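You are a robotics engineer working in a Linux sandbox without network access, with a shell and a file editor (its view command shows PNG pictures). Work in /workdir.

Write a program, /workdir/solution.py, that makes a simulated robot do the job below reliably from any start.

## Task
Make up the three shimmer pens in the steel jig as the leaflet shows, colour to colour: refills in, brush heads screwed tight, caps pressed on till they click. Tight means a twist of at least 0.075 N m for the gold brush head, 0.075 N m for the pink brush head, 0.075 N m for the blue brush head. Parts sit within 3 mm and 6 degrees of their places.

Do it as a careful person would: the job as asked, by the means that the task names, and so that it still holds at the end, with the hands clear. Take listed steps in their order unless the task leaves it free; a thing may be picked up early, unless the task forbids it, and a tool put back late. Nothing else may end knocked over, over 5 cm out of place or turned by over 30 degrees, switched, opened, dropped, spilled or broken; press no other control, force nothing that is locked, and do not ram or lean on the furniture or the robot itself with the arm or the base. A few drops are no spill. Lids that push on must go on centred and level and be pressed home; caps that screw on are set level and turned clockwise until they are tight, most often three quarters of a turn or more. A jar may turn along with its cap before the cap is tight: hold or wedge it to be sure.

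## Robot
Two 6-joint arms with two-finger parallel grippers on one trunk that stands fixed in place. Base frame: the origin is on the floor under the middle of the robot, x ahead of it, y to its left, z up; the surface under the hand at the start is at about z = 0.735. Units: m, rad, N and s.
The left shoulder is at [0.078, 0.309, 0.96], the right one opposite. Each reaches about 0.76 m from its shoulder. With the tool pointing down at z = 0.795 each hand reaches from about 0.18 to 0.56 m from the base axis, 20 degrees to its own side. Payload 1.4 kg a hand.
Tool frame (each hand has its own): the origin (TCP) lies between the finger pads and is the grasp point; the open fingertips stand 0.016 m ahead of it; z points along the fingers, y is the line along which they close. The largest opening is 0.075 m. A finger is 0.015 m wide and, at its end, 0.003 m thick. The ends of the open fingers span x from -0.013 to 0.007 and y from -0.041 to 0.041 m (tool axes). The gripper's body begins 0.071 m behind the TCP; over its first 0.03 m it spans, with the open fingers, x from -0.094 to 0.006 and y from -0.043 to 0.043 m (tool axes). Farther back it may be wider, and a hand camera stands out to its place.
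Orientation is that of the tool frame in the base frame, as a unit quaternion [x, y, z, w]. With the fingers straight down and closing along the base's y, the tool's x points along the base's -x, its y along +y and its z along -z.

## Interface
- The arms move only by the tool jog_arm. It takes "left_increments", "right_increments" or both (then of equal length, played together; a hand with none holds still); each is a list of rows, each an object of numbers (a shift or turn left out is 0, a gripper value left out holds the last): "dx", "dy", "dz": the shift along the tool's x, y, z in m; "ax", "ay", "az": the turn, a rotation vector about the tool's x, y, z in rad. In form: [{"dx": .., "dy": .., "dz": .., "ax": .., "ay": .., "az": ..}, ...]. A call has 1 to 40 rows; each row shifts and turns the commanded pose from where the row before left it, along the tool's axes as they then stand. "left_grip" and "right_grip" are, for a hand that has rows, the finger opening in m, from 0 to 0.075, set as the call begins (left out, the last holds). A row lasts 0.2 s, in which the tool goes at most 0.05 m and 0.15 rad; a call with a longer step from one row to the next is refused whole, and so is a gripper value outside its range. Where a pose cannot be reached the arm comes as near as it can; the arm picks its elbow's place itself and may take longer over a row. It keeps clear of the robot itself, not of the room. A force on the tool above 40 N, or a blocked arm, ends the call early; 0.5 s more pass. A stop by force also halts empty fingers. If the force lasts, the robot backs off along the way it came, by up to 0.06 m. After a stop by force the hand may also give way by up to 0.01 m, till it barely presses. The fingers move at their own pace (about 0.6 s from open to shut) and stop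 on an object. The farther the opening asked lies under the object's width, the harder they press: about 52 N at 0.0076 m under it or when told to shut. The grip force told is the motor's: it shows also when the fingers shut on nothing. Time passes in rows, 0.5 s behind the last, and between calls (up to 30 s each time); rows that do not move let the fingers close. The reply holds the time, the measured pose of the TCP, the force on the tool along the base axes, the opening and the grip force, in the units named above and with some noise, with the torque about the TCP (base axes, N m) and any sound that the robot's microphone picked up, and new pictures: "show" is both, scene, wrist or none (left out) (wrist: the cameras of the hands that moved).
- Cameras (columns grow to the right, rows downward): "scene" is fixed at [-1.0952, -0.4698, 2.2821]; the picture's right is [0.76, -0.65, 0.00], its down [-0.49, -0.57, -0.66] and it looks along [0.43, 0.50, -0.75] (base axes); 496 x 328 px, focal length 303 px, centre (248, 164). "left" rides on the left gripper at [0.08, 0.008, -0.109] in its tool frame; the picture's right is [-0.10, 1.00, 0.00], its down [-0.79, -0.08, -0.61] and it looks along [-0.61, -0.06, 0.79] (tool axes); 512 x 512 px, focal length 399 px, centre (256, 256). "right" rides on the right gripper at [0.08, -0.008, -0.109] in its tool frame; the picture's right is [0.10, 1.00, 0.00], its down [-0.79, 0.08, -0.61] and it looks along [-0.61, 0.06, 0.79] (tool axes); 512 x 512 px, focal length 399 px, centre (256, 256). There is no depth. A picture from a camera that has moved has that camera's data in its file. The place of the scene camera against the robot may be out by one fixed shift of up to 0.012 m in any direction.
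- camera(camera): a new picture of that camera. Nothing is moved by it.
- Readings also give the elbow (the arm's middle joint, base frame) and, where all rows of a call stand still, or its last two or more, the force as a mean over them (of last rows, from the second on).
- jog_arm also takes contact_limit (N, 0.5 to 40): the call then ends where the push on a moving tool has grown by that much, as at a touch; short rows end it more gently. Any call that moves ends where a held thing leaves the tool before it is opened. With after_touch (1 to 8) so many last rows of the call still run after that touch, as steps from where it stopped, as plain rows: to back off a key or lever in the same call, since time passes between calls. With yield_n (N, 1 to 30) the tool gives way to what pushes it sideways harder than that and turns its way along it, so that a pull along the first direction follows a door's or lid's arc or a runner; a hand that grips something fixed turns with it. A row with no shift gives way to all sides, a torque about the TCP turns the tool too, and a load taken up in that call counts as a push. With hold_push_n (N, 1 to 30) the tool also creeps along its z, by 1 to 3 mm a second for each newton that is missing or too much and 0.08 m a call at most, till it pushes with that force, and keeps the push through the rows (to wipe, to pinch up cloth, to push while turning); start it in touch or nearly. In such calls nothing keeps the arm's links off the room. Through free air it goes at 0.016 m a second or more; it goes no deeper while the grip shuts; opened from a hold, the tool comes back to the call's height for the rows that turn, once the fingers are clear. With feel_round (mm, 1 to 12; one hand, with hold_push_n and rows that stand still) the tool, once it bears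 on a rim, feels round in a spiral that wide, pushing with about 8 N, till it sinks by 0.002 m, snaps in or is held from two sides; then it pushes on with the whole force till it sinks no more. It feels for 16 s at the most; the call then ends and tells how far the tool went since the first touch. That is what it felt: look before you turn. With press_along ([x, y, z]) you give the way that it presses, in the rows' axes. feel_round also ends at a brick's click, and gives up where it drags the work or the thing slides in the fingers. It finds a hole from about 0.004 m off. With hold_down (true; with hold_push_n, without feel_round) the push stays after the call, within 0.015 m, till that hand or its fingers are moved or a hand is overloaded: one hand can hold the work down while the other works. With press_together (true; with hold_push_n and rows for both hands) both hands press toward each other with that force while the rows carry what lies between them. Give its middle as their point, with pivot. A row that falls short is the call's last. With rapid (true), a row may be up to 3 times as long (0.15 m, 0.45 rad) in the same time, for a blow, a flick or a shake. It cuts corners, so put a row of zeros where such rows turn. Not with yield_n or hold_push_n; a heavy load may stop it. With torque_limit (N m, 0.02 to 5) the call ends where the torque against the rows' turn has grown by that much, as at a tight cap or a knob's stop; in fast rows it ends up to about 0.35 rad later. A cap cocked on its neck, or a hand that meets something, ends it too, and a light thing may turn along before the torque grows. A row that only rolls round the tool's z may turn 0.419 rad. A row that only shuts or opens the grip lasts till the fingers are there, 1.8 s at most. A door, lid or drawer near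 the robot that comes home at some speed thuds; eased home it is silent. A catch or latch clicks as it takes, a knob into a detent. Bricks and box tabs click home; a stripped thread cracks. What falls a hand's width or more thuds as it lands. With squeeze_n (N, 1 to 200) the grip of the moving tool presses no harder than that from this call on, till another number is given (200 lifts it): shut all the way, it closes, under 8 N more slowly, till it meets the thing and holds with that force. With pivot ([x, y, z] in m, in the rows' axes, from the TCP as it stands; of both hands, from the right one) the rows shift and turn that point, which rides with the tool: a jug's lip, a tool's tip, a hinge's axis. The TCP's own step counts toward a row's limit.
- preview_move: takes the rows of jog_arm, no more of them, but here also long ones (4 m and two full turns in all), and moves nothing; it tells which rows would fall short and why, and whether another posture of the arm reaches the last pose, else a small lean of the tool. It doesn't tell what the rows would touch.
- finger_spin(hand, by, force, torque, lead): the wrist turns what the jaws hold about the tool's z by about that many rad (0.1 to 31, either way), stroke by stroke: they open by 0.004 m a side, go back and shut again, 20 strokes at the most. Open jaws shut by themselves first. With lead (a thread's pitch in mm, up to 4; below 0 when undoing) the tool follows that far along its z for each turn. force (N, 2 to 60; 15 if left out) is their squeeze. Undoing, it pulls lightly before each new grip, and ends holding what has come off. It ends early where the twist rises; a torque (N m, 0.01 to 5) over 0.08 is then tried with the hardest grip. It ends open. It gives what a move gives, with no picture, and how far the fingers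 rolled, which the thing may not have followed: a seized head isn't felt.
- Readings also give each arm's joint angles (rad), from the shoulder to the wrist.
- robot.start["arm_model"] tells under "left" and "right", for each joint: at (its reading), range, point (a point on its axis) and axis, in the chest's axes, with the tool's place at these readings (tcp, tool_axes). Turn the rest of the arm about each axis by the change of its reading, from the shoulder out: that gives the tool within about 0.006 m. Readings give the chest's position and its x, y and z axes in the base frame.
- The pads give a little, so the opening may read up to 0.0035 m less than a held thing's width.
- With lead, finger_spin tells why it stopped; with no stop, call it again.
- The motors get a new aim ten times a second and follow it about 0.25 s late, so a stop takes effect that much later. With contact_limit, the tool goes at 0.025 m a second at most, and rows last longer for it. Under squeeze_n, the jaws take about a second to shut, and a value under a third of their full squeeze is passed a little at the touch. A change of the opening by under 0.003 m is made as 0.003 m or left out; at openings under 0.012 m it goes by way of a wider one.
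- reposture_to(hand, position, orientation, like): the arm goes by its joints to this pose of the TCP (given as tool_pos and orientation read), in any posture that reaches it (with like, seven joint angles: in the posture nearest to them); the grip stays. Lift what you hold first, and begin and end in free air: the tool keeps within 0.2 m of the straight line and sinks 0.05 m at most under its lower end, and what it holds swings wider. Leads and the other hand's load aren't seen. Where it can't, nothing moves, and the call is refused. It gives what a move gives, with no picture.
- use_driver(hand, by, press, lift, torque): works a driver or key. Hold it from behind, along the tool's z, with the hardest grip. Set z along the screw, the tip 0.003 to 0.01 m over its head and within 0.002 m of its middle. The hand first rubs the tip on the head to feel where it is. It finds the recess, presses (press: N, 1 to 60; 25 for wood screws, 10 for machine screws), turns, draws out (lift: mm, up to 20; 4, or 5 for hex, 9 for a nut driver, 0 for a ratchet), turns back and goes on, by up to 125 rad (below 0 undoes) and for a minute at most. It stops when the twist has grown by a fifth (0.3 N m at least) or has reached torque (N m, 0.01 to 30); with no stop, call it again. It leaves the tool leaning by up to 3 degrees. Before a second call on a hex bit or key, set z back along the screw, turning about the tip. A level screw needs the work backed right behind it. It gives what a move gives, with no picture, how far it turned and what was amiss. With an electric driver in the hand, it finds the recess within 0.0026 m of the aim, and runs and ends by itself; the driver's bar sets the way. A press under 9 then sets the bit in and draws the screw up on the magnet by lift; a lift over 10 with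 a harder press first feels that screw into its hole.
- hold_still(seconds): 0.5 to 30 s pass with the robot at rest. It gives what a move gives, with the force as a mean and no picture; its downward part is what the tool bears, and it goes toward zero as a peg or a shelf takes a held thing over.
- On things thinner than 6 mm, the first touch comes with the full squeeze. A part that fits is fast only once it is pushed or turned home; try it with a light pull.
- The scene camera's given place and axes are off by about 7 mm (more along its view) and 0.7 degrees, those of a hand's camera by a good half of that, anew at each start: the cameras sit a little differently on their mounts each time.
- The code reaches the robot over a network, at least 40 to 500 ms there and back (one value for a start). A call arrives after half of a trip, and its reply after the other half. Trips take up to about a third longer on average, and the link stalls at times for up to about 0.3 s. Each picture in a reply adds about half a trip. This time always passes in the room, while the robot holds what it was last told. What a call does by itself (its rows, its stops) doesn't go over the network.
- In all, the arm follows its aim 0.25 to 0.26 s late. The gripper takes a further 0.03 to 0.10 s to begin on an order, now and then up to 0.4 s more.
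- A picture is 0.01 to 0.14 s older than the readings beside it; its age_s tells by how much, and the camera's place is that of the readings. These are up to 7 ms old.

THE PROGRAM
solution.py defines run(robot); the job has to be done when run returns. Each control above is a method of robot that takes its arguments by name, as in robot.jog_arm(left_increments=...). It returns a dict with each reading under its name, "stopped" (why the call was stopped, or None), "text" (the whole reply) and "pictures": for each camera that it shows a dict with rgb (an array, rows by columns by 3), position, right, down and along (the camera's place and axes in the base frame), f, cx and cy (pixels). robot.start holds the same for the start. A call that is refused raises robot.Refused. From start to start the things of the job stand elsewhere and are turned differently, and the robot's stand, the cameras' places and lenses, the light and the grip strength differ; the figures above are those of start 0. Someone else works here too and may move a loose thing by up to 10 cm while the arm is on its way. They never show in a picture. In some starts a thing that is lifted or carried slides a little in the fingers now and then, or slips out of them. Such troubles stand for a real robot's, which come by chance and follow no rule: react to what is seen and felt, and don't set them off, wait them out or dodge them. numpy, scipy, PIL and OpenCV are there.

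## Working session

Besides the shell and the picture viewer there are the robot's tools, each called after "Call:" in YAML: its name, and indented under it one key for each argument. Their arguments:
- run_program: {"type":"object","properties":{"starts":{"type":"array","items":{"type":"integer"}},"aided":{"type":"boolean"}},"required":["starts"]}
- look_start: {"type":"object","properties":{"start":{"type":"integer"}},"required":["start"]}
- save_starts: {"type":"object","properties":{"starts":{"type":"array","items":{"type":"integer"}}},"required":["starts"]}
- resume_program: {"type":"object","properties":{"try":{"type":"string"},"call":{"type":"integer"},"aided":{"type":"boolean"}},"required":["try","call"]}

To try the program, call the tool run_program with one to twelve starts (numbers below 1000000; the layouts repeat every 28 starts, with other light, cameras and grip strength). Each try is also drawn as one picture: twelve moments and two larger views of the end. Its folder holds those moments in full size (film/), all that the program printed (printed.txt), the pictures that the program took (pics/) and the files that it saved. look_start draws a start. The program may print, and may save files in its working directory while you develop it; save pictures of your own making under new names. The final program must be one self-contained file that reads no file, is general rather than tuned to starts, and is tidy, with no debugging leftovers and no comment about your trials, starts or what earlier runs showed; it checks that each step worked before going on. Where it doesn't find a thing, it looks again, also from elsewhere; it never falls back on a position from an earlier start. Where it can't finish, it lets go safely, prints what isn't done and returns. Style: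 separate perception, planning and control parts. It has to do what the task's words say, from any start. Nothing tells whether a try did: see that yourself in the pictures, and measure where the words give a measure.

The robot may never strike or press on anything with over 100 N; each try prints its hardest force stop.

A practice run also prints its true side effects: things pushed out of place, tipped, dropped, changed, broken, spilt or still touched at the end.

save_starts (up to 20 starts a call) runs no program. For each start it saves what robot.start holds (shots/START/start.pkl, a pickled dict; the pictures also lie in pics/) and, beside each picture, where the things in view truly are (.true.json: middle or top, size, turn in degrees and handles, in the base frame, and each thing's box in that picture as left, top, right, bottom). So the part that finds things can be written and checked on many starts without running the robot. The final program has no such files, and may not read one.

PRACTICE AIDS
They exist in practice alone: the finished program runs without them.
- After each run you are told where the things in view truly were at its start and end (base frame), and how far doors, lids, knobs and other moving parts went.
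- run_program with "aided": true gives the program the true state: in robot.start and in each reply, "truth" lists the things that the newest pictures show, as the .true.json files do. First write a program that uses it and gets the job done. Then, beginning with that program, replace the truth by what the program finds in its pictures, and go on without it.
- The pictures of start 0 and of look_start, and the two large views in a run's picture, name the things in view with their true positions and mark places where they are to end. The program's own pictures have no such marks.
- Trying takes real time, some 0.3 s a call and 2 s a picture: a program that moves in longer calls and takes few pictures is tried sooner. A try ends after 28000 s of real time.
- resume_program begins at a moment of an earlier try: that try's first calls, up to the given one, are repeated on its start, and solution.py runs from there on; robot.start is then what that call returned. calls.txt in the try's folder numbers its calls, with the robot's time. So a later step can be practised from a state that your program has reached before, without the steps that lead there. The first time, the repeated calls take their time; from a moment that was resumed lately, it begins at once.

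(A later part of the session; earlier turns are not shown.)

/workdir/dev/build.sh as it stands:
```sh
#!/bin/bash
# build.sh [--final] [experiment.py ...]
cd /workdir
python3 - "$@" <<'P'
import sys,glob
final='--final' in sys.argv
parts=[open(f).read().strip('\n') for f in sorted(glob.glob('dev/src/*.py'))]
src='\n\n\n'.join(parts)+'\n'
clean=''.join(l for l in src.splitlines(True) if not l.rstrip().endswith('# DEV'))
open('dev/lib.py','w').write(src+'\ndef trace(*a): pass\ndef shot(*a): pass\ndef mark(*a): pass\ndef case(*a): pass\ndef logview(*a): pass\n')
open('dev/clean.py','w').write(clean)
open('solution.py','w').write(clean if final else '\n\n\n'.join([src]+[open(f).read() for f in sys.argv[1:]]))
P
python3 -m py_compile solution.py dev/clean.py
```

Call:
run_program:
  starts: [125,2000,2005,2008,2012,2007]

```text
start 125: the program ran to its end; ended at 2460 s after 1539 calls; force stops 0; side effects: none; picture: runs/048_start125/film.png
truly, at the start (base frame, m): gold pen barrel middle [0.47, 0.3, 0.783], turned -90.0 degrees; gold shimmer refill middle [0.57, 0.245, 0.783], turned -90.0 degrees; pink pen barrel middle [0.47, 0.245, 0.783], turned -90.0 degrees; pink shimmer refill middle [0.57, 0.355, 0.783], turned -90.0 degrees; blue pen barrel middle [0.47, 0.355, 0.783], turned -90.0 degrees; gold brush head middle [0.324, -0.218, 0.743], turned -113.0 degrees; gold pen cap middle [0.654, -0.214, 0.751], turned 91.0 degrees; pink brush head middle [0.373, -0.079, 0.746], turned -2.0 degrees; pink pen cap middle [0.583, -0.303, 0.746], turned -69.0 degrees; blue brush head middle [0.533, -0.286, 0.744], turned -137.0 degrees; blue pen cap middle [0.603, -0.039, 0.752], turned 13.0 degrees; steel pen jig middle [0.505, 0.08, 0.756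], turned -90.0 degrees; green project board middle [0.555, 0.08, 0.749], turned -90.0 degrees
truly, at the end (base frame, m): pink pen barrel middle [0.505, 0.08, 0.791], turned -94.0 degrees; blue pen barrel middle [0.505, 0.02, 0.791], turned -152.0 degrees; pink brush head middle [0.505, 0.08, 0.856], turned -162.0 degrees; pink pen cap middle [0.505, 0.08, 0.87], turned 17.0 degrees; blue brush head middle [0.505, 0.02, 0.856], turned -160.0 degrees; blue pen cap middle [0.505, 0.02, 0.87], turned -73.0 degrees; steel pen jig middle [0.505, 0.08, 0.756], turned -90.0 degrees; green project board middle [0.555, 0.08, 0.749], turned -90.0 degrees; blue t-shirt middle [0.391, -0.656, 0.765], its own corners (two of the hem, then the upper outer ends) [[0.359, -0.668, 0.744], [0.385, -0.675, 0.736], [0.449, -0.743, 0.736], [0.364, -0.557, 0.737]], the middle of its top edge [0.435, -0.64, 0.737], 21% lying open
All three pens are made up: refills in, heads tight, caps clicked.

start 2000: the program ran to its end; ended at 2143 s after 1312 calls; force stops 0; side effects: none; picture: runs/048_start2000/film.png
truly, at the start (base frame, m): gold pen barrel middle [0.47, 0.15, 0.783], turned -90.0 degrees; blue pen barrel middle [0.47, 0.205, 0.783], turned -90.0 degrees; gold brush head middle [0.45, -0.348, 0.751], turned 135.0 degrees; gold pen cap middle [0.569, -0.43, 0.749], turned -101.0 degrees; pink brush head middle [0.349, -0.163, 0.743], turned -19.0 degrees; pink pen cap middle [0.627, -0.406, 0.752], turned -91.0 degrees; blue brush head middle [0.547, -0.285, 0.752], turned 71.0 degrees; blue pen cap middle [0.642, -0.282, 0.752], turned 131.0 degrees; steel pen jig middle [0.505, -0.07, 0.756], turned -90.0 degrees; green project board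 middle [0.555, -0.07, 0.749], turned -90.0 degrees
truly, at the end (base frame, m): blue pen barrel middle [0.505, -0.13, 0.791], turned -154.0 degrees; gold pen cap middle [0.505, -0.01, 0.87], turned -165.0 degrees; pink brush head middle [0.505, -0.07, 0.856], turned 104.0 degrees; pink pen cap middle [0.505, -0.07, 0.87], turned -107.0 degrees; blue brush head middle [0.505, -0.13, 0.856], turned -162.0 degrees; blue pen cap middle [0.505, -0.13, 0.87], turned -128.0 degrees; steel pen jig middle [0.505, -0.07, 0.756], turned -90.0 degrees; green project board middle [0.555, -0.07, 0.749], turned -90.0 degrees
All three pens are made up: refills in, heads tight, caps clicked.

start 2005: the program ran to its end; ended at 1961 s after 1295 calls; force stops 0; side effects: none; picture: runs/048_start2005/film.png
truly, at the start (base frame, m): gold pen barrel middle [0.47, 0.2, 0.783], turned -90.0 degrees; pink pen barrel middle [0.47, 0.145, 0.783], turned -90.0 degrees; blue pen barrel middle [0.47, 0.255, 0.783], turned -90.0 degrees; gold brush head middle [0.556, -0.314, 0.752], turned -81.0 degrees; gold pen cap middle [0.591, -0.289, 0.752], turned -117.0 degrees; pink brush head middle [0.5, -0.177, 0.752], turned -151.0 degrees; pink pen cap middle [0.546, -0.145, 0.752], turned 139.0 degrees; blue brush head middle [0.496, -0.247, 0.752], turned 135.0 degrees; blue pen cap middle [0.589, -0.378, 0.746], turned -6.0 degrees; blue t-shirt middle [0.391, -0.756, 0.765], its own corners (two of the hem, then the upper outer ends) [[0.359, -0.768, 0.744], [0.385, -0.775, 0.736], [0.449, -0.843, 0.736], [0.364, -0.657, 0.737]], the middle of its top edge [0.435, -0.74, 0.737], 21% lying open
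truly, at the end (base frame, m): blue pen barrel middle [0.505, -0.08, 0.791], turned -153.0 degrees; gold pen cap middle [0.505, 0.04, 0.87], turned -136.0 degrees; pink brush head middle [0.505, -0.02, 0.856], turned -136.0 degrees; pink pen cap middle [0.505, -0.02, 0.87], turned -131.0 degrees; blue brush head middle [0.505, -0.08, 0.856], turned -167.0 degrees; blue pen cap middle [0.505, -0.08, 0.87], turned -94.0 degrees; steel pen jig middle [0.505, -0.02, 0.756], turned -90.0 degrees; green project board middle [0.555, -0.02, 0.749], turned -90.0 degrees
All three pens are made up: refills in, heads tight, caps clicked.

start 2008: the program ran to its end; ended at 2131 s after 1371 calls; force stops 0; side effects: none; picture: runs/048_start2008/film.png
truly, at the start (base frame, m): gold pen barrel middle [0.47, 0.25, 0.783], turned -90.0 degrees; pink pen barrel middle [0.47, 0.195, 0.783], turned -90.0 degrees; pink shimmer refill middle [0.57, 0.305, 0.783], turned -90.0 degrees; blue pen barrel middle [0.47, 0.305, 0.783], turned -90.0 degrees; gold brush head middle [0.501, -0.29, 0.751], turned -115.0 degrees; gold pen cap middle [0.564, -0.304, 0.751], turned 44.0 degrees; pink pen cap middle [0.52, -0.101, 0.752], turned 78.0 degrees; blue brush head middle [0.451, -0.334, 0.743], turned -27.0 degrees; blue pen cap middle [0.646, -0.223, 0.752], turned -33.0 degrees; blue t-shirt middle [0.391, -0.706, 0.765], its own corners (two of the hem, then the upper outer ends) [[0.359, -0.718, 0.744], [0.385, -0.724, 0.736], [0.45, -0.793, 0.736], [0.364, -0.607, 0.737]], the middle of its top edge [0.435, -0.69, 0.737], 21% lying open
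truly, at the end (base frame, m): blue pen barrel middle [0.505, -0.03, 0.791], turned -153.0 degrees; gold pen cap middle [0.505, 0.09, 0.87], turned -161.0 degrees; pink brush head middle [0.505, 0.03, 0.856], turned -80.0 degrees; pink pen cap middle [0.505, 0.03, 0.87], turned -103.0 degrees; blue brush head middle [0.505, -0.03, 0.856], turned -105.0 degrees; blue pen cap middle [0.505, -0.03, 0.87], turned 165.0 degrees; steel pen jig middle [0.505, 0.03, 0.756], turned -90.0 degrees; green project board middle [0.555, 0.03, 0.749], turned -90.0 degrees; blue t-shirt middle [0.391, -0.706, 0.765], its own corners (two of the hem, then the upper outer ends) [[0.359, -0.718, 0.744], [0.385, -0.724, 0.736], [0.45, -0.793, 0.736], [0.364, -0.607, 0.737]], the middle of its top edge [0.435, -0.69, 0.737], 21% lying open
All three pens are made up: refills in, heads tight, caps clicked.

start 2012: the program ran to its end; ended at 2404 s after 1326 calls; force stops 0; side effects: none; picture: runs/048_start2012/film.png
truly, at the start (base frame, m): gold pen barrel middle [0.47, 0.15, 0.783], turned -90.0 degrees; pink pen barrel middle [0.47, 0.095, 0.783], turned -90.0 degrees; blue pen barrel middle [0.47, 0.205, 0.783], turned -90.0 degrees; gold brush head middle [0.41, -0.28, 0.752], turned -155.0 degrees; gold pen cap middle [0.668, -0.289, 0.752], turned 119.0 degrees; pink pen cap middle [0.611, -0.317, 0.752], turned 19.0 degrees; blue brush head middle [0.46, -0.464, 0.743], turned 92.0 degrees; blue pen cap middle [0.568, -0.201, 0.752], turned 22.0 degrees; blue t-shirt middle [0.391, -0.806, 0.765], its own corners (two of the hem, then the upper outer ends) [[0.359, -0.818, 0.744], [0.385, -0.824, 0.736], [0.45, -0.893, 0.736], [0.364, -0.707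, 0.737]], the middle of its top edge [0.435, -0.79, 0.737], 21% lying open
truly, at the end (base frame, m): blue pen barrel middle [0.505, -0.13, 0.791], turned -153.0 degrees; gold pen cap middle [0.505, -0.01, 0.87], turned -132.0 degrees; pink brush head middle [0.505, -0.07, 0.856], turned -140.0 degrees; pink pen cap middle [0.505, -0.07, 0.87], turned 152.0 degrees; blue brush head middle [0.505, -0.13, 0.856], turned 160.0 degrees; blue pen cap middle [0.505, -0.13, 0.87], turned -145.0 degrees; steel pen jig middle [0.505, -0.07, 0.756], turned -90.0 degrees; green project board middle [0.555, -0.07, 0.749], turned -90.0 degrees
All three pens are made up: refills in, heads tight, caps clicked.

start 2007: the program ran to its end; ended at 2152 s after 1201 calls; force stops 0; side effects: none; picture: runs/048_start2007/film.png
truly, at the start (base frame, m): gold pen barrel middle [0.47, 0.25, 0.783], turned -90.0 degrees; pink pen barrel middle [0.47, 0.195, 0.783], turned -90.0 degrees; pink shimmer refill middle [0.57, 0.305, 0.783], turned -90.0 degrees; blue pen barrel middle [0.47, 0.305, 0.783], turned -90.0 degrees; gold brush head middle [0.345, -0.232, 0.743], turned -8.0 degrees; gold pen cap middle [0.554, -0.092, 0.751], turned -169.0 degrees; pink brush head middle [0.4, -0.081, 0.752], turned 142.0 degrees; blue brush head middle [0.434, -0.178, 0.752], turned -104.0 degrees; blue pen cap middle [0.66, -0.227, 0.752], turned -73.0 degrees; steel pen jig middle [0.505, 0.03, 0.756], turned -90.0 degrees; green project board middle [0.555, 0.03, 0.749], turned -90.0 degrees
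truly, at the end (base frame, m): pink pen barrel middle [0.505, 0.03, 0.791], turned -94.0 degrees; blue pen barrel middle [0.505, -0.03, 0.791], turned -154.0 degrees; gold brush head middle [0.505, 0.09, 0.856], turned -164.0 degrees; gold pen cap middle [0.505, 0.09, 0.87], turned -135.0 degrees; pink brush head middle [0.505, 0.03, 0.856], turned -138.0 degrees; pink pen cap middle [0.505, 0.03, 0.87], turned -166.0 degrees; blue brush head middle [0.505, -0.03, 0.856], turned -137.0 degrees; blue pen cap middle [0.505, -0.03, 0.87], turned -130.0 degrees; steel pen jig middle [0.505, 0.03, 0.756], turned -90.0 degrees; green project board middle [0.555, 0.03, 0.749], turned -90.0 degrees; blue t-shirt middle [0.391, -0.706, 0.765], its own corners (two of the hem, then the upper outer ends) [[0.359, -0.718, 0.744], [0.385, -0.725, 0.736], [0.449, -0.793, 0.736], [0.364, -0.607, 0.737]], the middle of its top edge [0.435, -0.69, 0.737], 21% lying open
All three pens are made up: refills in, heads tight, caps clicked.
```

```bash
cd /workdir; cat dev/sum.sh; dev/sum.sh 048 | cut -c1-220 | head -60; cat dev/src/09*
```

```text
#!/bin/bash
# sum.sh run-number : troubles per start
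for d in $(ls -d /workdir/runs/$1_start* | sort -t t -k3 -n); do echo "== $(basename $d) $(grep END $d/trace.txt) missed $(grep -c MISSED $d/trace.txt) relays $(grep -c ' relay' $d/trace.txt)"; grep -E "TROUBLE|!!|REFUSED|CRASH" $d/trace.txt | grep -v "snap None" | awk '{n=$1; $1="";$2=""; if ($0!=last) {if (c>1) printf " x%d",c; if (last!="") printf "\n"; printf "   %s%s",n,substr($0,1,150); c=1; last=$0} else c++} END {if (c>1) printf " x%d",c; if (last!="") printf "\n"}' | sed 's/TROUBLE //'; done
== 048_start125 1539 2460 END wall 1251 cpu 131 missed 1 relays 4
== 048_start2000 1312 2143 END wall 1115 cpu 124 missed 1 relays 5
   750  brush head blue the blue brush head is no longer where it was
== 048_start2005 1295 1961 END wall 1066 cpu 123 missed 0 relays 5
== 048_start2007 1201 2152 END wall 1111 cpu 113 missed 0 relays 3
== 048_start2008 1371 2131 END wall 1154 cpu 125 missed 2 relays 5
== 048_start2012 1326 2403 END wall 1216 cpu 128 missed 0 relays 6
   1098  cap pink the pink cap is no longer where it was
# ======================================================================================
# The job
# ======================================================================================

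class Job:
    """The leaflet's steps, each checked and tried again if need be."""
    TRIES = 5
    SCREW_SQUEEZE, TIGHT_TWIST, MOST_STROKES = 16.0, 0.11, 30
    PRESS_FORCES = (5, 9, 12, 14, 16, 18, 20, 22)

    def __init__(self, rig):
        self.rig, self.bench = rig, Bench(rig)
        self.troubles, self.clicked = {}, set()

    def run(self):
        self.bench.survey()
        mark(self, 'survey')  # DEV
        self.steps()

    def steps(self):
        """Each kind of part in turn, for the pen farthest from its supply first; one that fails gets another turn."""
        bench, before = self.bench, None
        for kind in FITTINGS:
            supply = np.mean([part.middle for part in bench.loose(kind)] or [np.zeros(3)], axis=0)
            order = sorted(COLOURS, key=lambda colour: -np.linalg.norm(bench.pen_point(colour, 0.0) - supply))
            for colour in 2 * order:
                if (kind, colour) not in bench.joined and (before is None or (before, colour) in bench.joined):
                    self.fit(kind, colour)
                    mark(self, f'{kind.name[-4:].strip()}_{colour}')  # DEV
            before = kind

    def fit(self, kind, colour):
        """Join one part to its pen, taking up from wherever a failed try left it; every other try takes it anew."""
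        for attempt in range(self.TRIES):
            try:
                arm = self.holder()
                if arm and (attempt % 2 == 0 or (arm.load.kind, arm.load.colour) != (kind, colour)):
                    self.put_away()
                arm = self.holder() or self.fetch(kind, colour, in_doubt=attempt > 0)
                if arm is not None:
                    self.seat(arm)
                if kind is HEAD:
                    self.screw(colour)
                if kind is CAP:
                    self.press(colour)
                self.bench.join(kind, colour)
                return
            except Trouble as trouble:
                trace('TROUBLE', kind.name, colour, trouble)  # DEV
                self.troubles[kind, colour] = str(trouble)
                self.recover(trouble)

    def holder(self):
        return next((arm for arm in self.rig.arms if arm.holding), None)

    # ---- taking and laying down ----

    def locate(self, kind, colour, in_doubt):
        """Where a part is now: on its pen, or wherever else it has got to."""
        bench = self.bench
        part = bench.parts.get((kind, colour))
        place = part.middle if part else bench.last_seen.get((kind, colour))
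        if place is not None and bench.near_pen(colour, place):
            rest = bench.pen_point(colour, FITTINGS[kind].rest + 0.7 * kind.length)
            found = bench.see_on_pen(kind, colour, bench.look_closely(rest, 35 * DEG, 0.22))
            return found or bench.find(kind, colour, np.r_[place[:2], MAT_Z])
        return part if part and part.upright and not in_doubt else bench.find(kind, colour, place)

    def planner(self, arm, part, spare=ROOMY, give=0.003):
        bench = self.bench
        pen_space = bench.space(part, bench.pens.get(part.colour))
        space = pen_space if part.upright and bench.near_pen(part.colour, part.middle) else bench.space(part, give=give)
        return Fetching(arm, part, bench.jig.socket(part.colour), space, pen_space, spare)

    def fetch(self, kind, colour, in_doubt):
        """Get a part into one of the hands, in a grip that can seat it.

        Gives that arm, or None if the part turns out to sit on its pen already.
        """
        for _ in range(4):
            part = self.locate(kind, colour, in_doubt)
            if self.bench.sits(part):
                return None
            arm, target, hold, laying = self.plan_fetch(part)
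            trace('direct' if laying is None else 'relay', target, arm.side, target.middle * 1e3, target.axis, 'cost %.2f lean %.0f open %.3f' % (hold.cost, hold.lean / DEG, hold.opening), '' if laying is None else hold.load.moved(laying).middle * 1e3)  # DEV
            self.take(arm, target, hold)
            if self.may_have_caught(arm):
                self.set_down(arm)
            else:
                self.lift(arm, hold.lift)
                if laying is None:
                    return arm
                self.lay(arm, laying, hold.opening)
            in_doubt = True
        raise Trouble(f"the {colour} {kind.name} will not lie so that it can be taken")

    def plan_fetch(self, part):
        """The arm, the part to take first, the hold, and the tool pose to lay it down if it has to be.

        A part that is hemmed in is taken with fingers barely open, or has a neighbour moved away.
        """
        bench = self.bench
        beside = [other for other in bench.parts.values()
                  if other is not part and not other.upright and np.linalg.norm(other.middle - part.middle) < 0.08]
        beside.sort(key=lambda other: np.linalg.norm(other.middle - part.middle))
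        tight = [(target, TIGHT, give) for give in (0.003, 0.009) for target in [part] + beside]
        for target, spare, give in [(part, ROOMY, 0.003)] + tight:
            planners = [self.planner(arm, target, spare, give) for arm in bench.nearest_arms(target.middle)]
            for planner in planners if target is part else []:
                hold = planner.direct(part)[1]
                if hold:
                    return planner.arm, part, hold, None
            for planner in planners:
                plan = planner.relay()
                if plan:
                    return planner.arm, target, *plan
        raise Trouble(f"no hand can take the {part} where it is")

    def take(self, arm, part, hold):
        bench = self.bench
        bench.park(self.rig.other(arm))
        bench.travel(arm, reach(arm, hold.tool @ pose(-APPROACH * Z), 0.0), hold.opening)
        views = [self.rig.look(arm)]
        case('take', views, part, bench)  # DEV
        fit = fit_part(part, views, resting_spread(part, 0.003, 0.05), bench.blockers(part), FROM_AFAR)
        seen = Part(part.kind, part.colour, fit.pose)
        trace(' pre', views[0].on_grid, 'support %.2f presence %.2f' % (fit.support, presence(views, seen)), pose_gap(part.pose, fit.pose) * 1e3)  # DEV
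        shot(views[0], 'pre', [seen], part.middle)  # DEV
        if (fit.support + presence(views, seen) < 0.9 or np.linalg.norm(seen.middle - part.middle) > 0.008
                or part.kind is CAP and band_evidence(views, seen) < -0.2):
            bench.forget(part)
            raise Trouble(f"the {part} is no longer where it was")
        tool = fit.pose @ inv(part.pose) @ hold.tool
        tool = tool if part.upright else pose(tool[:3, 3], hold.tool[:3, :3])
        arm.slide(shifted(tool, 0.002 * Z), 0.005)
        trace(' slid', pose_gap(arm.tool, tool) * 1e3)  # DEV
        arm.settle(tool, within=0.001 if part.upright else 0.0015, tries=10)
        trace(' settled', pose_gap(arm.tool, tool) * 1e3)  # DEV
        bench.forget(part)
        if np.linalg.norm(pose_gap(arm.tool, tool)[:3]) > 0.01:
            arm.slide(arm.tool @ pose(-APPROACH * Z))
            raise Trouble(f"the fingers did not get round the {part}")
        arm.grip(0.0)
        trace(' width', arm.opening)  # DEV
        widest = 2 * BARREL.radius + 0.0008 if part.kind is BARREL and part.upright else hold.opening - 0.004
        if not 1.4 * part.kind.radius < arm.opening < widest:
            arm.grip(hold.opening)
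            raise Trouble(f"the fingers did not close squarely on the {part}")
        arm.load = Part(part.kind, part.colour, hold.load.pose)

    def lift(self, arm, rise):
        """Raise a load so far, or clear of its pen if it is there."""
        load = arm.load.moved(arm.tool)
        if load.upright and self.bench.near_pen(load.colour, load.at(0)):
            rise = (self.bench.pen_point(load.colour, FITTINGS[load.kind].mouths[0][0] + OVERHEAD) - load.at(0))[2]
        if rise > 0.003:
            arm.slide(shifted(arm.tool, rise * Z), 0.004)

    def let_go(self, arm, opening):
        """Open the fingers and draw them back."""
        part, arm.load = arm.load.moved(arm.tool), None
        self.bench.parts[part.kind, part.colour] = part
        arm.grip(opening)
        arm.slide(arm.tool @ pose(-APPROACH * Z))

    def lay(self, arm, tool, opening):
        self.bench.travel(arm, reach(arm, shifted(tool, 0.025 * Z), 0.0))
        arm.slide(shifted(tool, 0.003 * Z), 0.004)
        arm.settle(tool)
        self.let_go(arm, opening)

    def put_away(self):
        """Lay whatever a hand still holds on the mat."""
        arm = self.holder()
        if arm is not None:
            self.bench.park(self.rig.other(arm))
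            opening = min(OPEN, arm.opening + 0.018)
            tool = self.planner(arm, arm.load.moved(arm.tool)).laying(arm.load, opening, anyhow=True)
            if tool is None:
                raise Trouble(f"there is no room to lay the {arm.load} down")
            self.lay(arm, tool, opening)

    # ---- bringing a part to its pen ----

    def sight(self, arm, search=False, sunk=False):
        """See with both cameras where a held part and its pen are; gives the part."""
        bench, views = self.bench, [self.rig.look(arm), self.rig.look(self.rig.other(arm))]
        part = arm.load.moved(arm.tool)
        case('search' if search else 'sight', views, part, bench)  # DEV
        bench.follow_pen(part.colour, views, part.solids())
        arm.stands_as(views[0])
        part = arm.load.moved(arm.tool)
        fit = fit_in_hand(part, views, arm.tool, arm.opening, bench.blockers(), sunk)
        if search or fit.support < (0.55 if sunk else 0.7):
            slid = find_in_hand(views, part, arm.tool)
            fit = fit.unless(fit_in_hand(slid, views, arm.tool, arm.opening, bench.blockers()))
        trace('  sight pen', bench.note_, 'part %.2f' % fit.support, fit.count, pose_gap(part.pose, fit.pose) * 1e3)  # DEV
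        part.pose = fit.pose
        if search or fit.support < 0.7: [shot(v, 'sight', [part] + [p for p in [bench.pens.get(part.colour)] if p], part.at(0.005)) for v in views]  # DEV
        if fit.support < 0.55:
            raise Trouble(f"the {part} is not to be made out in the fingers")
        arm.load = part.moved(inv(arm.tool))
        return part

    def tool_at(self, arm, axes, height):
        """The tool pose that has its load so high over the socket's floor."""
        return pose(self.bench.pen_point(arm.load.colour, height), axes) @ inv(arm.load.pose)

    def load_height(self, arm):
        return (arm.load.moved(arm.tool).at(0) - self.bench.pen_point(arm.load.colour, 0.0))[2]

    def present(self, arm):
        """Carry a held part over its pen, with the other camera watching; gives the axes to seat it in."""
        bench, load = self.bench, arm.load
        fitting, pen = FITTINGS[load.kind], bench.pens.get(load.colour)
        top = fitting.mouths[0][0]
        for attempt in range(3):
            cost, axes = plan_placing(arm, bench.space(pen), arm.load, bench.jig.socket(load.colour))
            if cost == np.inf:
                self.put_away()
                raise Trouble(f"the {load} cannot be seated as it is held")
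            over = self.tool_at(arm, axes, top + OVERHEAD)
            if attempt and np.linalg.norm(pose_gap(arm.tool, over)[3:]) < 0.2:
                break
            bench.park(self.rig.other(arm))
            bench.travel(arm, reach(arm, over, 0.0))
            bench.watch(arm, [self.tool_at(arm, axes, fitting.mouths[-1][0]),
                              self.tool_at(arm, axes, release_height(arm.load) - 0.008) @ pose(-0.02 * Z)])
            self.sight(arm, search=True)
        return axes

    def seat(self, arm):
        """Lead a held part into its socket or onto its pen, and let it go there."""
        bench, load, fitting = self.bench, arm.load, FITTINGS[arm.load.kind]
        axes, clicks = self.present(arm), self.rig.clicks
        for mouth, tolerance in fitting.mouths:
            self.enter(arm, axes, mouth, tolerance)
        release = release_height(arm.load)
        for _ in range(3):
            trace('  lowered, over release by %.1f' % ((self.load_height(arm) - release) * 1e3))  # DEV
            if self.load_height(arm) < release:
                break
            arm.slide(self.tool_at(arm, axes, release - 0.008), 0.002)
        if self.load_height(arm) > (release + fitting.mouths[-1][0]) / 2:
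            raise Trouble(f"the {load} will not go down")
        if load.kind is CAP and self.rig.clicks > clicks:
            self.clicked.add(load.colour)
        self.let_go(arm, STYLES[load.kind].opening)
        part = bench.see_on_pen(load.kind, load.colour, [self.rig.look(arm), self.rig.look(self.rig.other(arm))])
        if part is None or not bench.sits(part):
            raise Trouble(f"the {load} does not sit in its place")

    def line_up(self, arm, axes, mouth, tolerance, aside):
        """Bring a held part just over a mouth, so that a dip will take it in; one that sinks in by itself stays."""
        def goal(height):
            point = self.bench.pen_point(arm.load.colour, mouth) + aside
            return pose(point - arm.dipping(arm.load.at(0), np.clip(height, 0.002, 0.0045)), axes)

        arm.settle(goal(0.0035) @ inv(arm.load.pose), arm.load.at(0), max(tolerance, 0.0008), tries=7, under=0.006)
        for _ in range(12):
            if self.load_height(arm) < mouth - 0.0025:
                trace('   SUNK by itself')  # DEV
                return
            part = self.sight(arm)
            wanted = goal(self.load_height(arm) - mouth)
            gap = pose_gap(part.pose, wanted)
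            gap[3:] *= ramp(np.abs(gap[3:]), 0.015, 0.05)
            trace('   gap', gap * 1e3, 'height %.1f' % ((self.load_height(arm) - mouth) * 1e3))  # DEV
            if np.linalg.norm(gap[:2]) < tolerance and abs(gap[2]) < 0.0015 and np.abs(gap[3:]).max() < 0.07:
                return
            if np.linalg.norm(gap[:3]) > 0.0025:
                arm.settle(wanted @ inv(arm.load.pose), arm.load.at(0), 0.0008, under=0.006)
            else:
                arm.nudge(gap, arm.load.at(0), 0.8 * tolerance)

    def enter(self, arm, axes, mouth, tolerance):
        """Dip a held part into or over a mouth, trying a little to the side if it bears on the rim."""
        misses = []
        while len(misses) < 8:
            self.line_up(arm, axes, mouth, tolerance, next_try(misses, tolerance))
            for more in (0.0, 0.001, 0.004):
                height = self.load_height(arm) - mouth
                if height > -0.003:
                    arm.dip(arm.load.at(0), height + 0.004 + more)
            part = self.sight(arm, sunk=arm.load.kind in (BARREL, REFILL))
            miss = part.at(0) - self.bench.pen_point(part.colour, mouth)
            trace('   dipped', miss * 1e3)  # DEV
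            if miss[2] < -0.0025 and np.linalg.norm(miss[:2]) < tolerance + 0.003:
                return
            misses.append(miss)
            trace('   MISSED, next', next_try(misses, tolerance) * 1e3)  # DEV
            arm.slide(shifted(arm.tool, (0.004 - min(miss[2], 0)) * Z), 0.002)
        raise Trouble(f"the {arm.load} does not find its way in")

    # ---- screwing and pressing ----

    def come_round(self, part, height, plan):
        """Bring open fingers round a part that sits on its pen; gives the arm, its way and the point between them."""
        bench = self.bench
        space = bench.space(part, bench.pens[part.colour])
        options = [(*plan(arm, space, part.at(height)), arm) for arm in self.rig.arms]
        _, way, arm = min(options, key=lambda option: option[0])
        if way is None:
            raise Trouble(f"no hand can work on the {part}")
        trace(' work', arm.side, 'lean %.0f sweep %.0f' % (way.lean / DEG, (way.first - way.last) / DEG))  # DEV
        bench.park(self.rig.other(arm))
        bench.travel(arm, reach(arm, way.tool(part.at(height)) @ pose(-APPROACH * Z), 0.0), way.OPENING)
        point = self.height_on_pen(arm, part, height)[0]
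        arm.slide(way.tool(point), 0.005)
        return arm, way, point

    def height_on_pen(self, arm, part, height):
        """Look at a part on its pen; gives a point so high on it, and its own height over the socket's floor."""
        bench, views = self.bench, [self.rig.look(arm)]
        pen = bench.pens[part.colour]
        own = (part.at(0) - pen.at(0))[2]
        case("onpen", views, part, bench)  # DEV
        bench.follow_pen(part.colour, views, part.solids())
        part.pose = pen.pose @ pose(own * Z)
        fit = fit_part(part, views, free_spread(part, 0.0005, 0.003, 0.01), bench.blockers(part), FROM_AFAR)
        part.pose = fit.pose
        trace(' on pen', views[0].on_grid, bench.note_, '%.2f' % fit.support, 'height %.1f' % ((part.at(0) - pen.at(0))[2] * 1e3))  # DEV
        shot(views[0], 'on pen', [part, pen], part.at(0.01))  # DEV
        if fit.support < 0.5:
            raise Trouble(f"the {part} is no longer on its pen")
        return part.at(height), (part.at(0) - pen.at(0))[2]

    def close_round(self, arm, way, point, part, squeeze):
        arm.settle(way.tool(point), way.DEPTH * Z)
        arm.grip(0.0, squeeze)
        if abs(arm.opening - 2 * part.kind.radius) > 0.004:
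            raise Trouble(f"the fingers did not close round the {part}")

    def stroke(self, arm, way, point, force):
        """Turn the hand clockwise about a pen; gives the mean torque against it."""
        torques, count = [], int((way.first - way.last) / (9 * DEG)) + 1
        for shares in np.linspace(0, 1, 3 * count + 1)[1:].reshape(3, count):
            arm.drive(self.arc(arm, way, point, shares), point=way.DEPTH * Z, force=force)
            torques.append(arm.torque[2])
        arm.relax()
        return np.mean(torques)

    @staticmethod
    def arc(arm, way, point, shares):
        path = [reach(arm, way.tool(point, share), 0.0) for share in shares]
        if any(q is None for q in path):
            raise Trouble(f"the {arm.side} arm cannot turn about the pen")
        return path

    def screw(self, colour):
        """Turn a head stroke by stroke till the fingers slip on it with well over the twist that is asked."""
        head, fitting = self.bench.parts[HEAD, colour], FITTINGS[HEAD]
        arm, way, point = self.come_round(head, 0.012, plan_strokes)
        idle, tight, turned = self.stroke(arm, way, point, 0.0), 0, 0.0
        for _ in range(self.MOST_STROKES):
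            arm.follow(self.arc(arm, way, point, np.linspace(1, 0, 16)[1:]))
            arm.take_aim()
            self.close_round(arm, way, point, head, self.SCREW_SQUEEZE + max(0.0, turned - 15))
            twist = self.stroke(arm, way, point, 2.0) - idle
            arm.grip(way.OPENING)
            tight, turned = (tight + 1) * (twist > self.TIGHT_TWIST), turned + way.first - way.last
            trace('  stroke idle %.2f twist %.2f turned %.0f' % (idle, twist, turned / DEG))  # DEV
            if tight == 2:
                break
        arm.slide(arm.tool @ pose(-APPROACH * Z))
        head.pose = shifted(head.pose, self.bench.pen_point(colour, fitting.home + 0.001) - head.at(0))
        if self.height_on_pen(arm, head, 0.0)[1] > fitting.home + 0.002 or tight < 2:
            raise Trouble(f"the {head} is not screwed down tight")

    def press(self, colour):
        """Push a cap down, harder and harder, till it is heard to click."""
        cap = self.bench.parts[CAP, colour]
        arm, way, point = self.come_round(cap, 0.028, plan_press)
        self.close_round(arm, way, point, cap, 30.0)
        q, before = arm.q, self.rig.clicks
        for force in self.PRESS_FORCES:
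            arm.send([arm.easy_aim(q) + arm.push_lead(q, way.DEPTH * Z, force)], rests=2)
            if self.rig.clicks > before or colour in self.clicked and force > 15:
                self.clicked.add(colour)
                break
        trace('  pressed', force, self.rig.reply[arm.side + '_ft_force'], self.rig.clicks)  # DEV
        arm.relax()
        arm.grip(way.OPENING)
        arm.slide(arm.tool @ pose(-APPROACH * Z))
        if self.height_on_pen(arm, cap, 0.0)[1] > FITTINGS[CAP].home + 0.0025 or colour not in self.clicked:
            raise Trouble(f"the {cap} did not click")

    # ---- when something has gone wrong ----

    def may_have_caught(self, arm):
        """Whether a held part is a head so far down its pen that the thread may have taken."""
        load, fitting = arm.load.moved(arm.tool), FITTINGS[HEAD]
        miss = load.at(0) - self.bench.pen_point(load.colour, fitting.mouths[0][0])
        return load.kind is HEAD and load.upright and miss[2] < -0.0025 and np.linalg.norm(miss[:2]) < 0.004

    def set_down(self, arm):
        """Stand such a head upright on the neck and let it go, since lifting it could pull the pen out of the jig."""
        load, end = arm.load.moved(arm.tool), arm.load.at(0)
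        trace('  SET DOWN', self.load_height(arm), load.axis)  # DEV
        axes = rot(swing(load.axis, Z)) @ load.pose[:3, :3]
        arm.settle(self.tool_at(arm, axes, self.load_height(arm)), end, 0.0008, under=0.004)
        trace('   upright', (arm.load.moved(arm.tool).at(0) - self.bench.pen_point(load.colour, 0.081)) * 1e3, arm.load.moved(arm.tool).axis)  # DEV
        arm.dip(end, max(self.load_height(arm) - FITTINGS[HEAD].rest, 0.001))
        self.let_go(arm, STYLES[HEAD].opening)

    def draw_back(self, arm):
        """Get a hand away from what it was at: a load straight up, empty fingers open and backward."""
        if arm.holding and self.may_have_caught(arm):
            self.set_down(arm)
        if arm.holding:
            self.lift(arm, MAT_Z + 0.03 - arm.load.moved(arm.tool).bottom)
            return
        if arm.load:
            self.bench.forget(arm.load.moved(arm.tool))
            arm.load = None
        if arm.opening < 0.03:
            arm.grip(0.035)
        if self.bench.space().hand_gap(arm.tool, arm.opening) < 0.012:
            arm.slide(arm.tool @ pose(-APPROACH * Z))

    def recover(self, trouble):
        """Get ready for another try."""
        try:
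            for arm in self.rig.arms:
                self.draw_back(arm)
            if isinstance(trouble, PenMoved):
                holder = self.holder()
                free = self.rig.other(holder) if holder else self.rig.left
                self.bench.park(self.rig.other(free))
                self.bench.find_jig_again(free)
        except Trouble as more:
            print(f"While backing off: {more}.")

    def finish(self):
        """Let go safely, take the hands clear, and say what is not done."""
        actions = [functools.partial(self.draw_back, arm) for arm in self.rig.arms] + [self.put_away]
        for action in actions + [functools.partial(self.bench.park, arm) for arm in 2 * self.rig.arms]:
            try:
                action()
            except Trouble as trouble:
                print(f"While clearing up: {trouble}.")
        undone = [(kind, colour) for colour in COLOURS for kind in FITTINGS if (kind, colour) not in self.bench.joined]
        for kind, colour in undone:
            print(f"Not done: the {colour} {kind.name} ({self.troubles.get((kind, colour), 'not reached')}).")
        if not undone:
            print("All three pens are made up: refills in, heads tight, caps clicked.")


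def run(robot):
    job = Job(Rig(robot))
    try:
        job.run()
    except Trouble as trouble:
        print(f"Cannot go on: {trouble}.")
    finally:
        job.finish()
```

```bash
cd /workdir; dev/build.sh --final; cp solution.py dev/bak/final_049.py; (cd dev; python3 unused.py); awk 'length>120' solution.py; grep -nE "DEV|trace\(|shot\(|case\(|mark\(|open\(|pickle|truth|start [0-9]|trial" solution.py; diff dev/bak/final_046.py solution.py; wc -l solution.py; sed -n 1,40p solution.py
```

```text
['    doubt = np.sqrt(np.trace(np.linalg.inv(information)[:3, :3]))']
764:    doubt = np.sqrt(np.trace(np.linalg.inv(information)[:3, :3]))
1344:    def trial(joints):
1352:        more = min((trial(joints + [joint]) for joint in range(6) if joint not in joints), key=lambda t: t[0])
661,662c661,662
< def grid_ridges(rgb):
<     """Points on thin bright lines over green, their normals, and the green beside them."""
---
> def bright_ridges(rgb):
>     """Points on thin bright lines over even ground, their normals, and the colours on both sides."""
673c673
<         return None
---
>         return np.zeros((0, 2)), np.zeros((0, 2)), np.zeros((2, 0, 3))
680d679
<     r, g, b = np.moveaxis(sides, -1, 0)
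682c681
<     keep = (((g > 1.05 * r + 2) & (g > 0.85 * b) & (g > 30)).all(axis=0) & (np.abs(offset) <= 0.55).all(axis=1)
---
>     keep = ((np.abs(offset) <= 0.55).all(axis=1)
683a683,696
>     return uv[keep], normal[keep], sides[:, keep]
> 
> 
> def guess_tint(rgb):
>     """A camera's colour cast, if most of the thin bright lines in its picture are the mat's."""
>     sides = bright_ridges(rgb)[2].reshape(-1, 3)
>     return np.maximum(np.median(sides, axis=0), 10) / MAT_RGB if len(sides) else np.ones(3)
> 
> 
> def grid_ridges(rgb):
>     """Points on long thin bright lines over green, their normals, and the green beside them."""
>     uv, normal, sides = bright_ridges(rgb)
>     r, g, b = np.moveaxis(sides, -1, 0)
>     keep = ((g > 1.05 * r + 2) & (g > 0.85 * b) & (g > 30)).all(axis=0)
901a915,916
>     for view in openings:
>         view.rgb /= guess_tint(view.rgb)
1828c1843
<         tint = np.median(arm.tints, axis=0) if arm.tints else np.ones(3)
---
>         tint = np.median(arm.tints, axis=0) if arm.tints else guess_tint(view.rgb)
2579 solution.py
"""Make up three shimmer pens in the steel jig: barrels, refills, brush heads, caps.

The arms' own readings are too coarse for this work, so every hand picture is located on the
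cutting mat's grid. The "world" frame below is that of the grid, laid as near to the base frame
as it goes. Poses are 4 x 4 matrices; a part's frame has its origin in the middle of its lower
end and its z along its axis. Units: m, rad, N, s.
"""
import functools
import itertools
from dataclasses import dataclass

import cv2
import numpy as np
from scipy.linalg import block_diag
from scipy.spatial import ConvexHull, cKDTree
from scipy.spatial.distance import cdist
from scipy.spatial.transform import Rotation


# ======================================================================================
# Geometry
# ======================================================================================

X, Y, Z = np.eye(3)
DEG = np.pi / 180


def unit(v):
    return v / (np.linalg.norm(v, axis=-1, keepdims=True) + 1e-12)


def wrap(angle, period=2 * np.pi):
    return (angle + period / 2) % period - period / 2


def heading(angle):
    return np.array([np.cos(angle), np.sin(angle), 0.0])


def azimuth(v):
```

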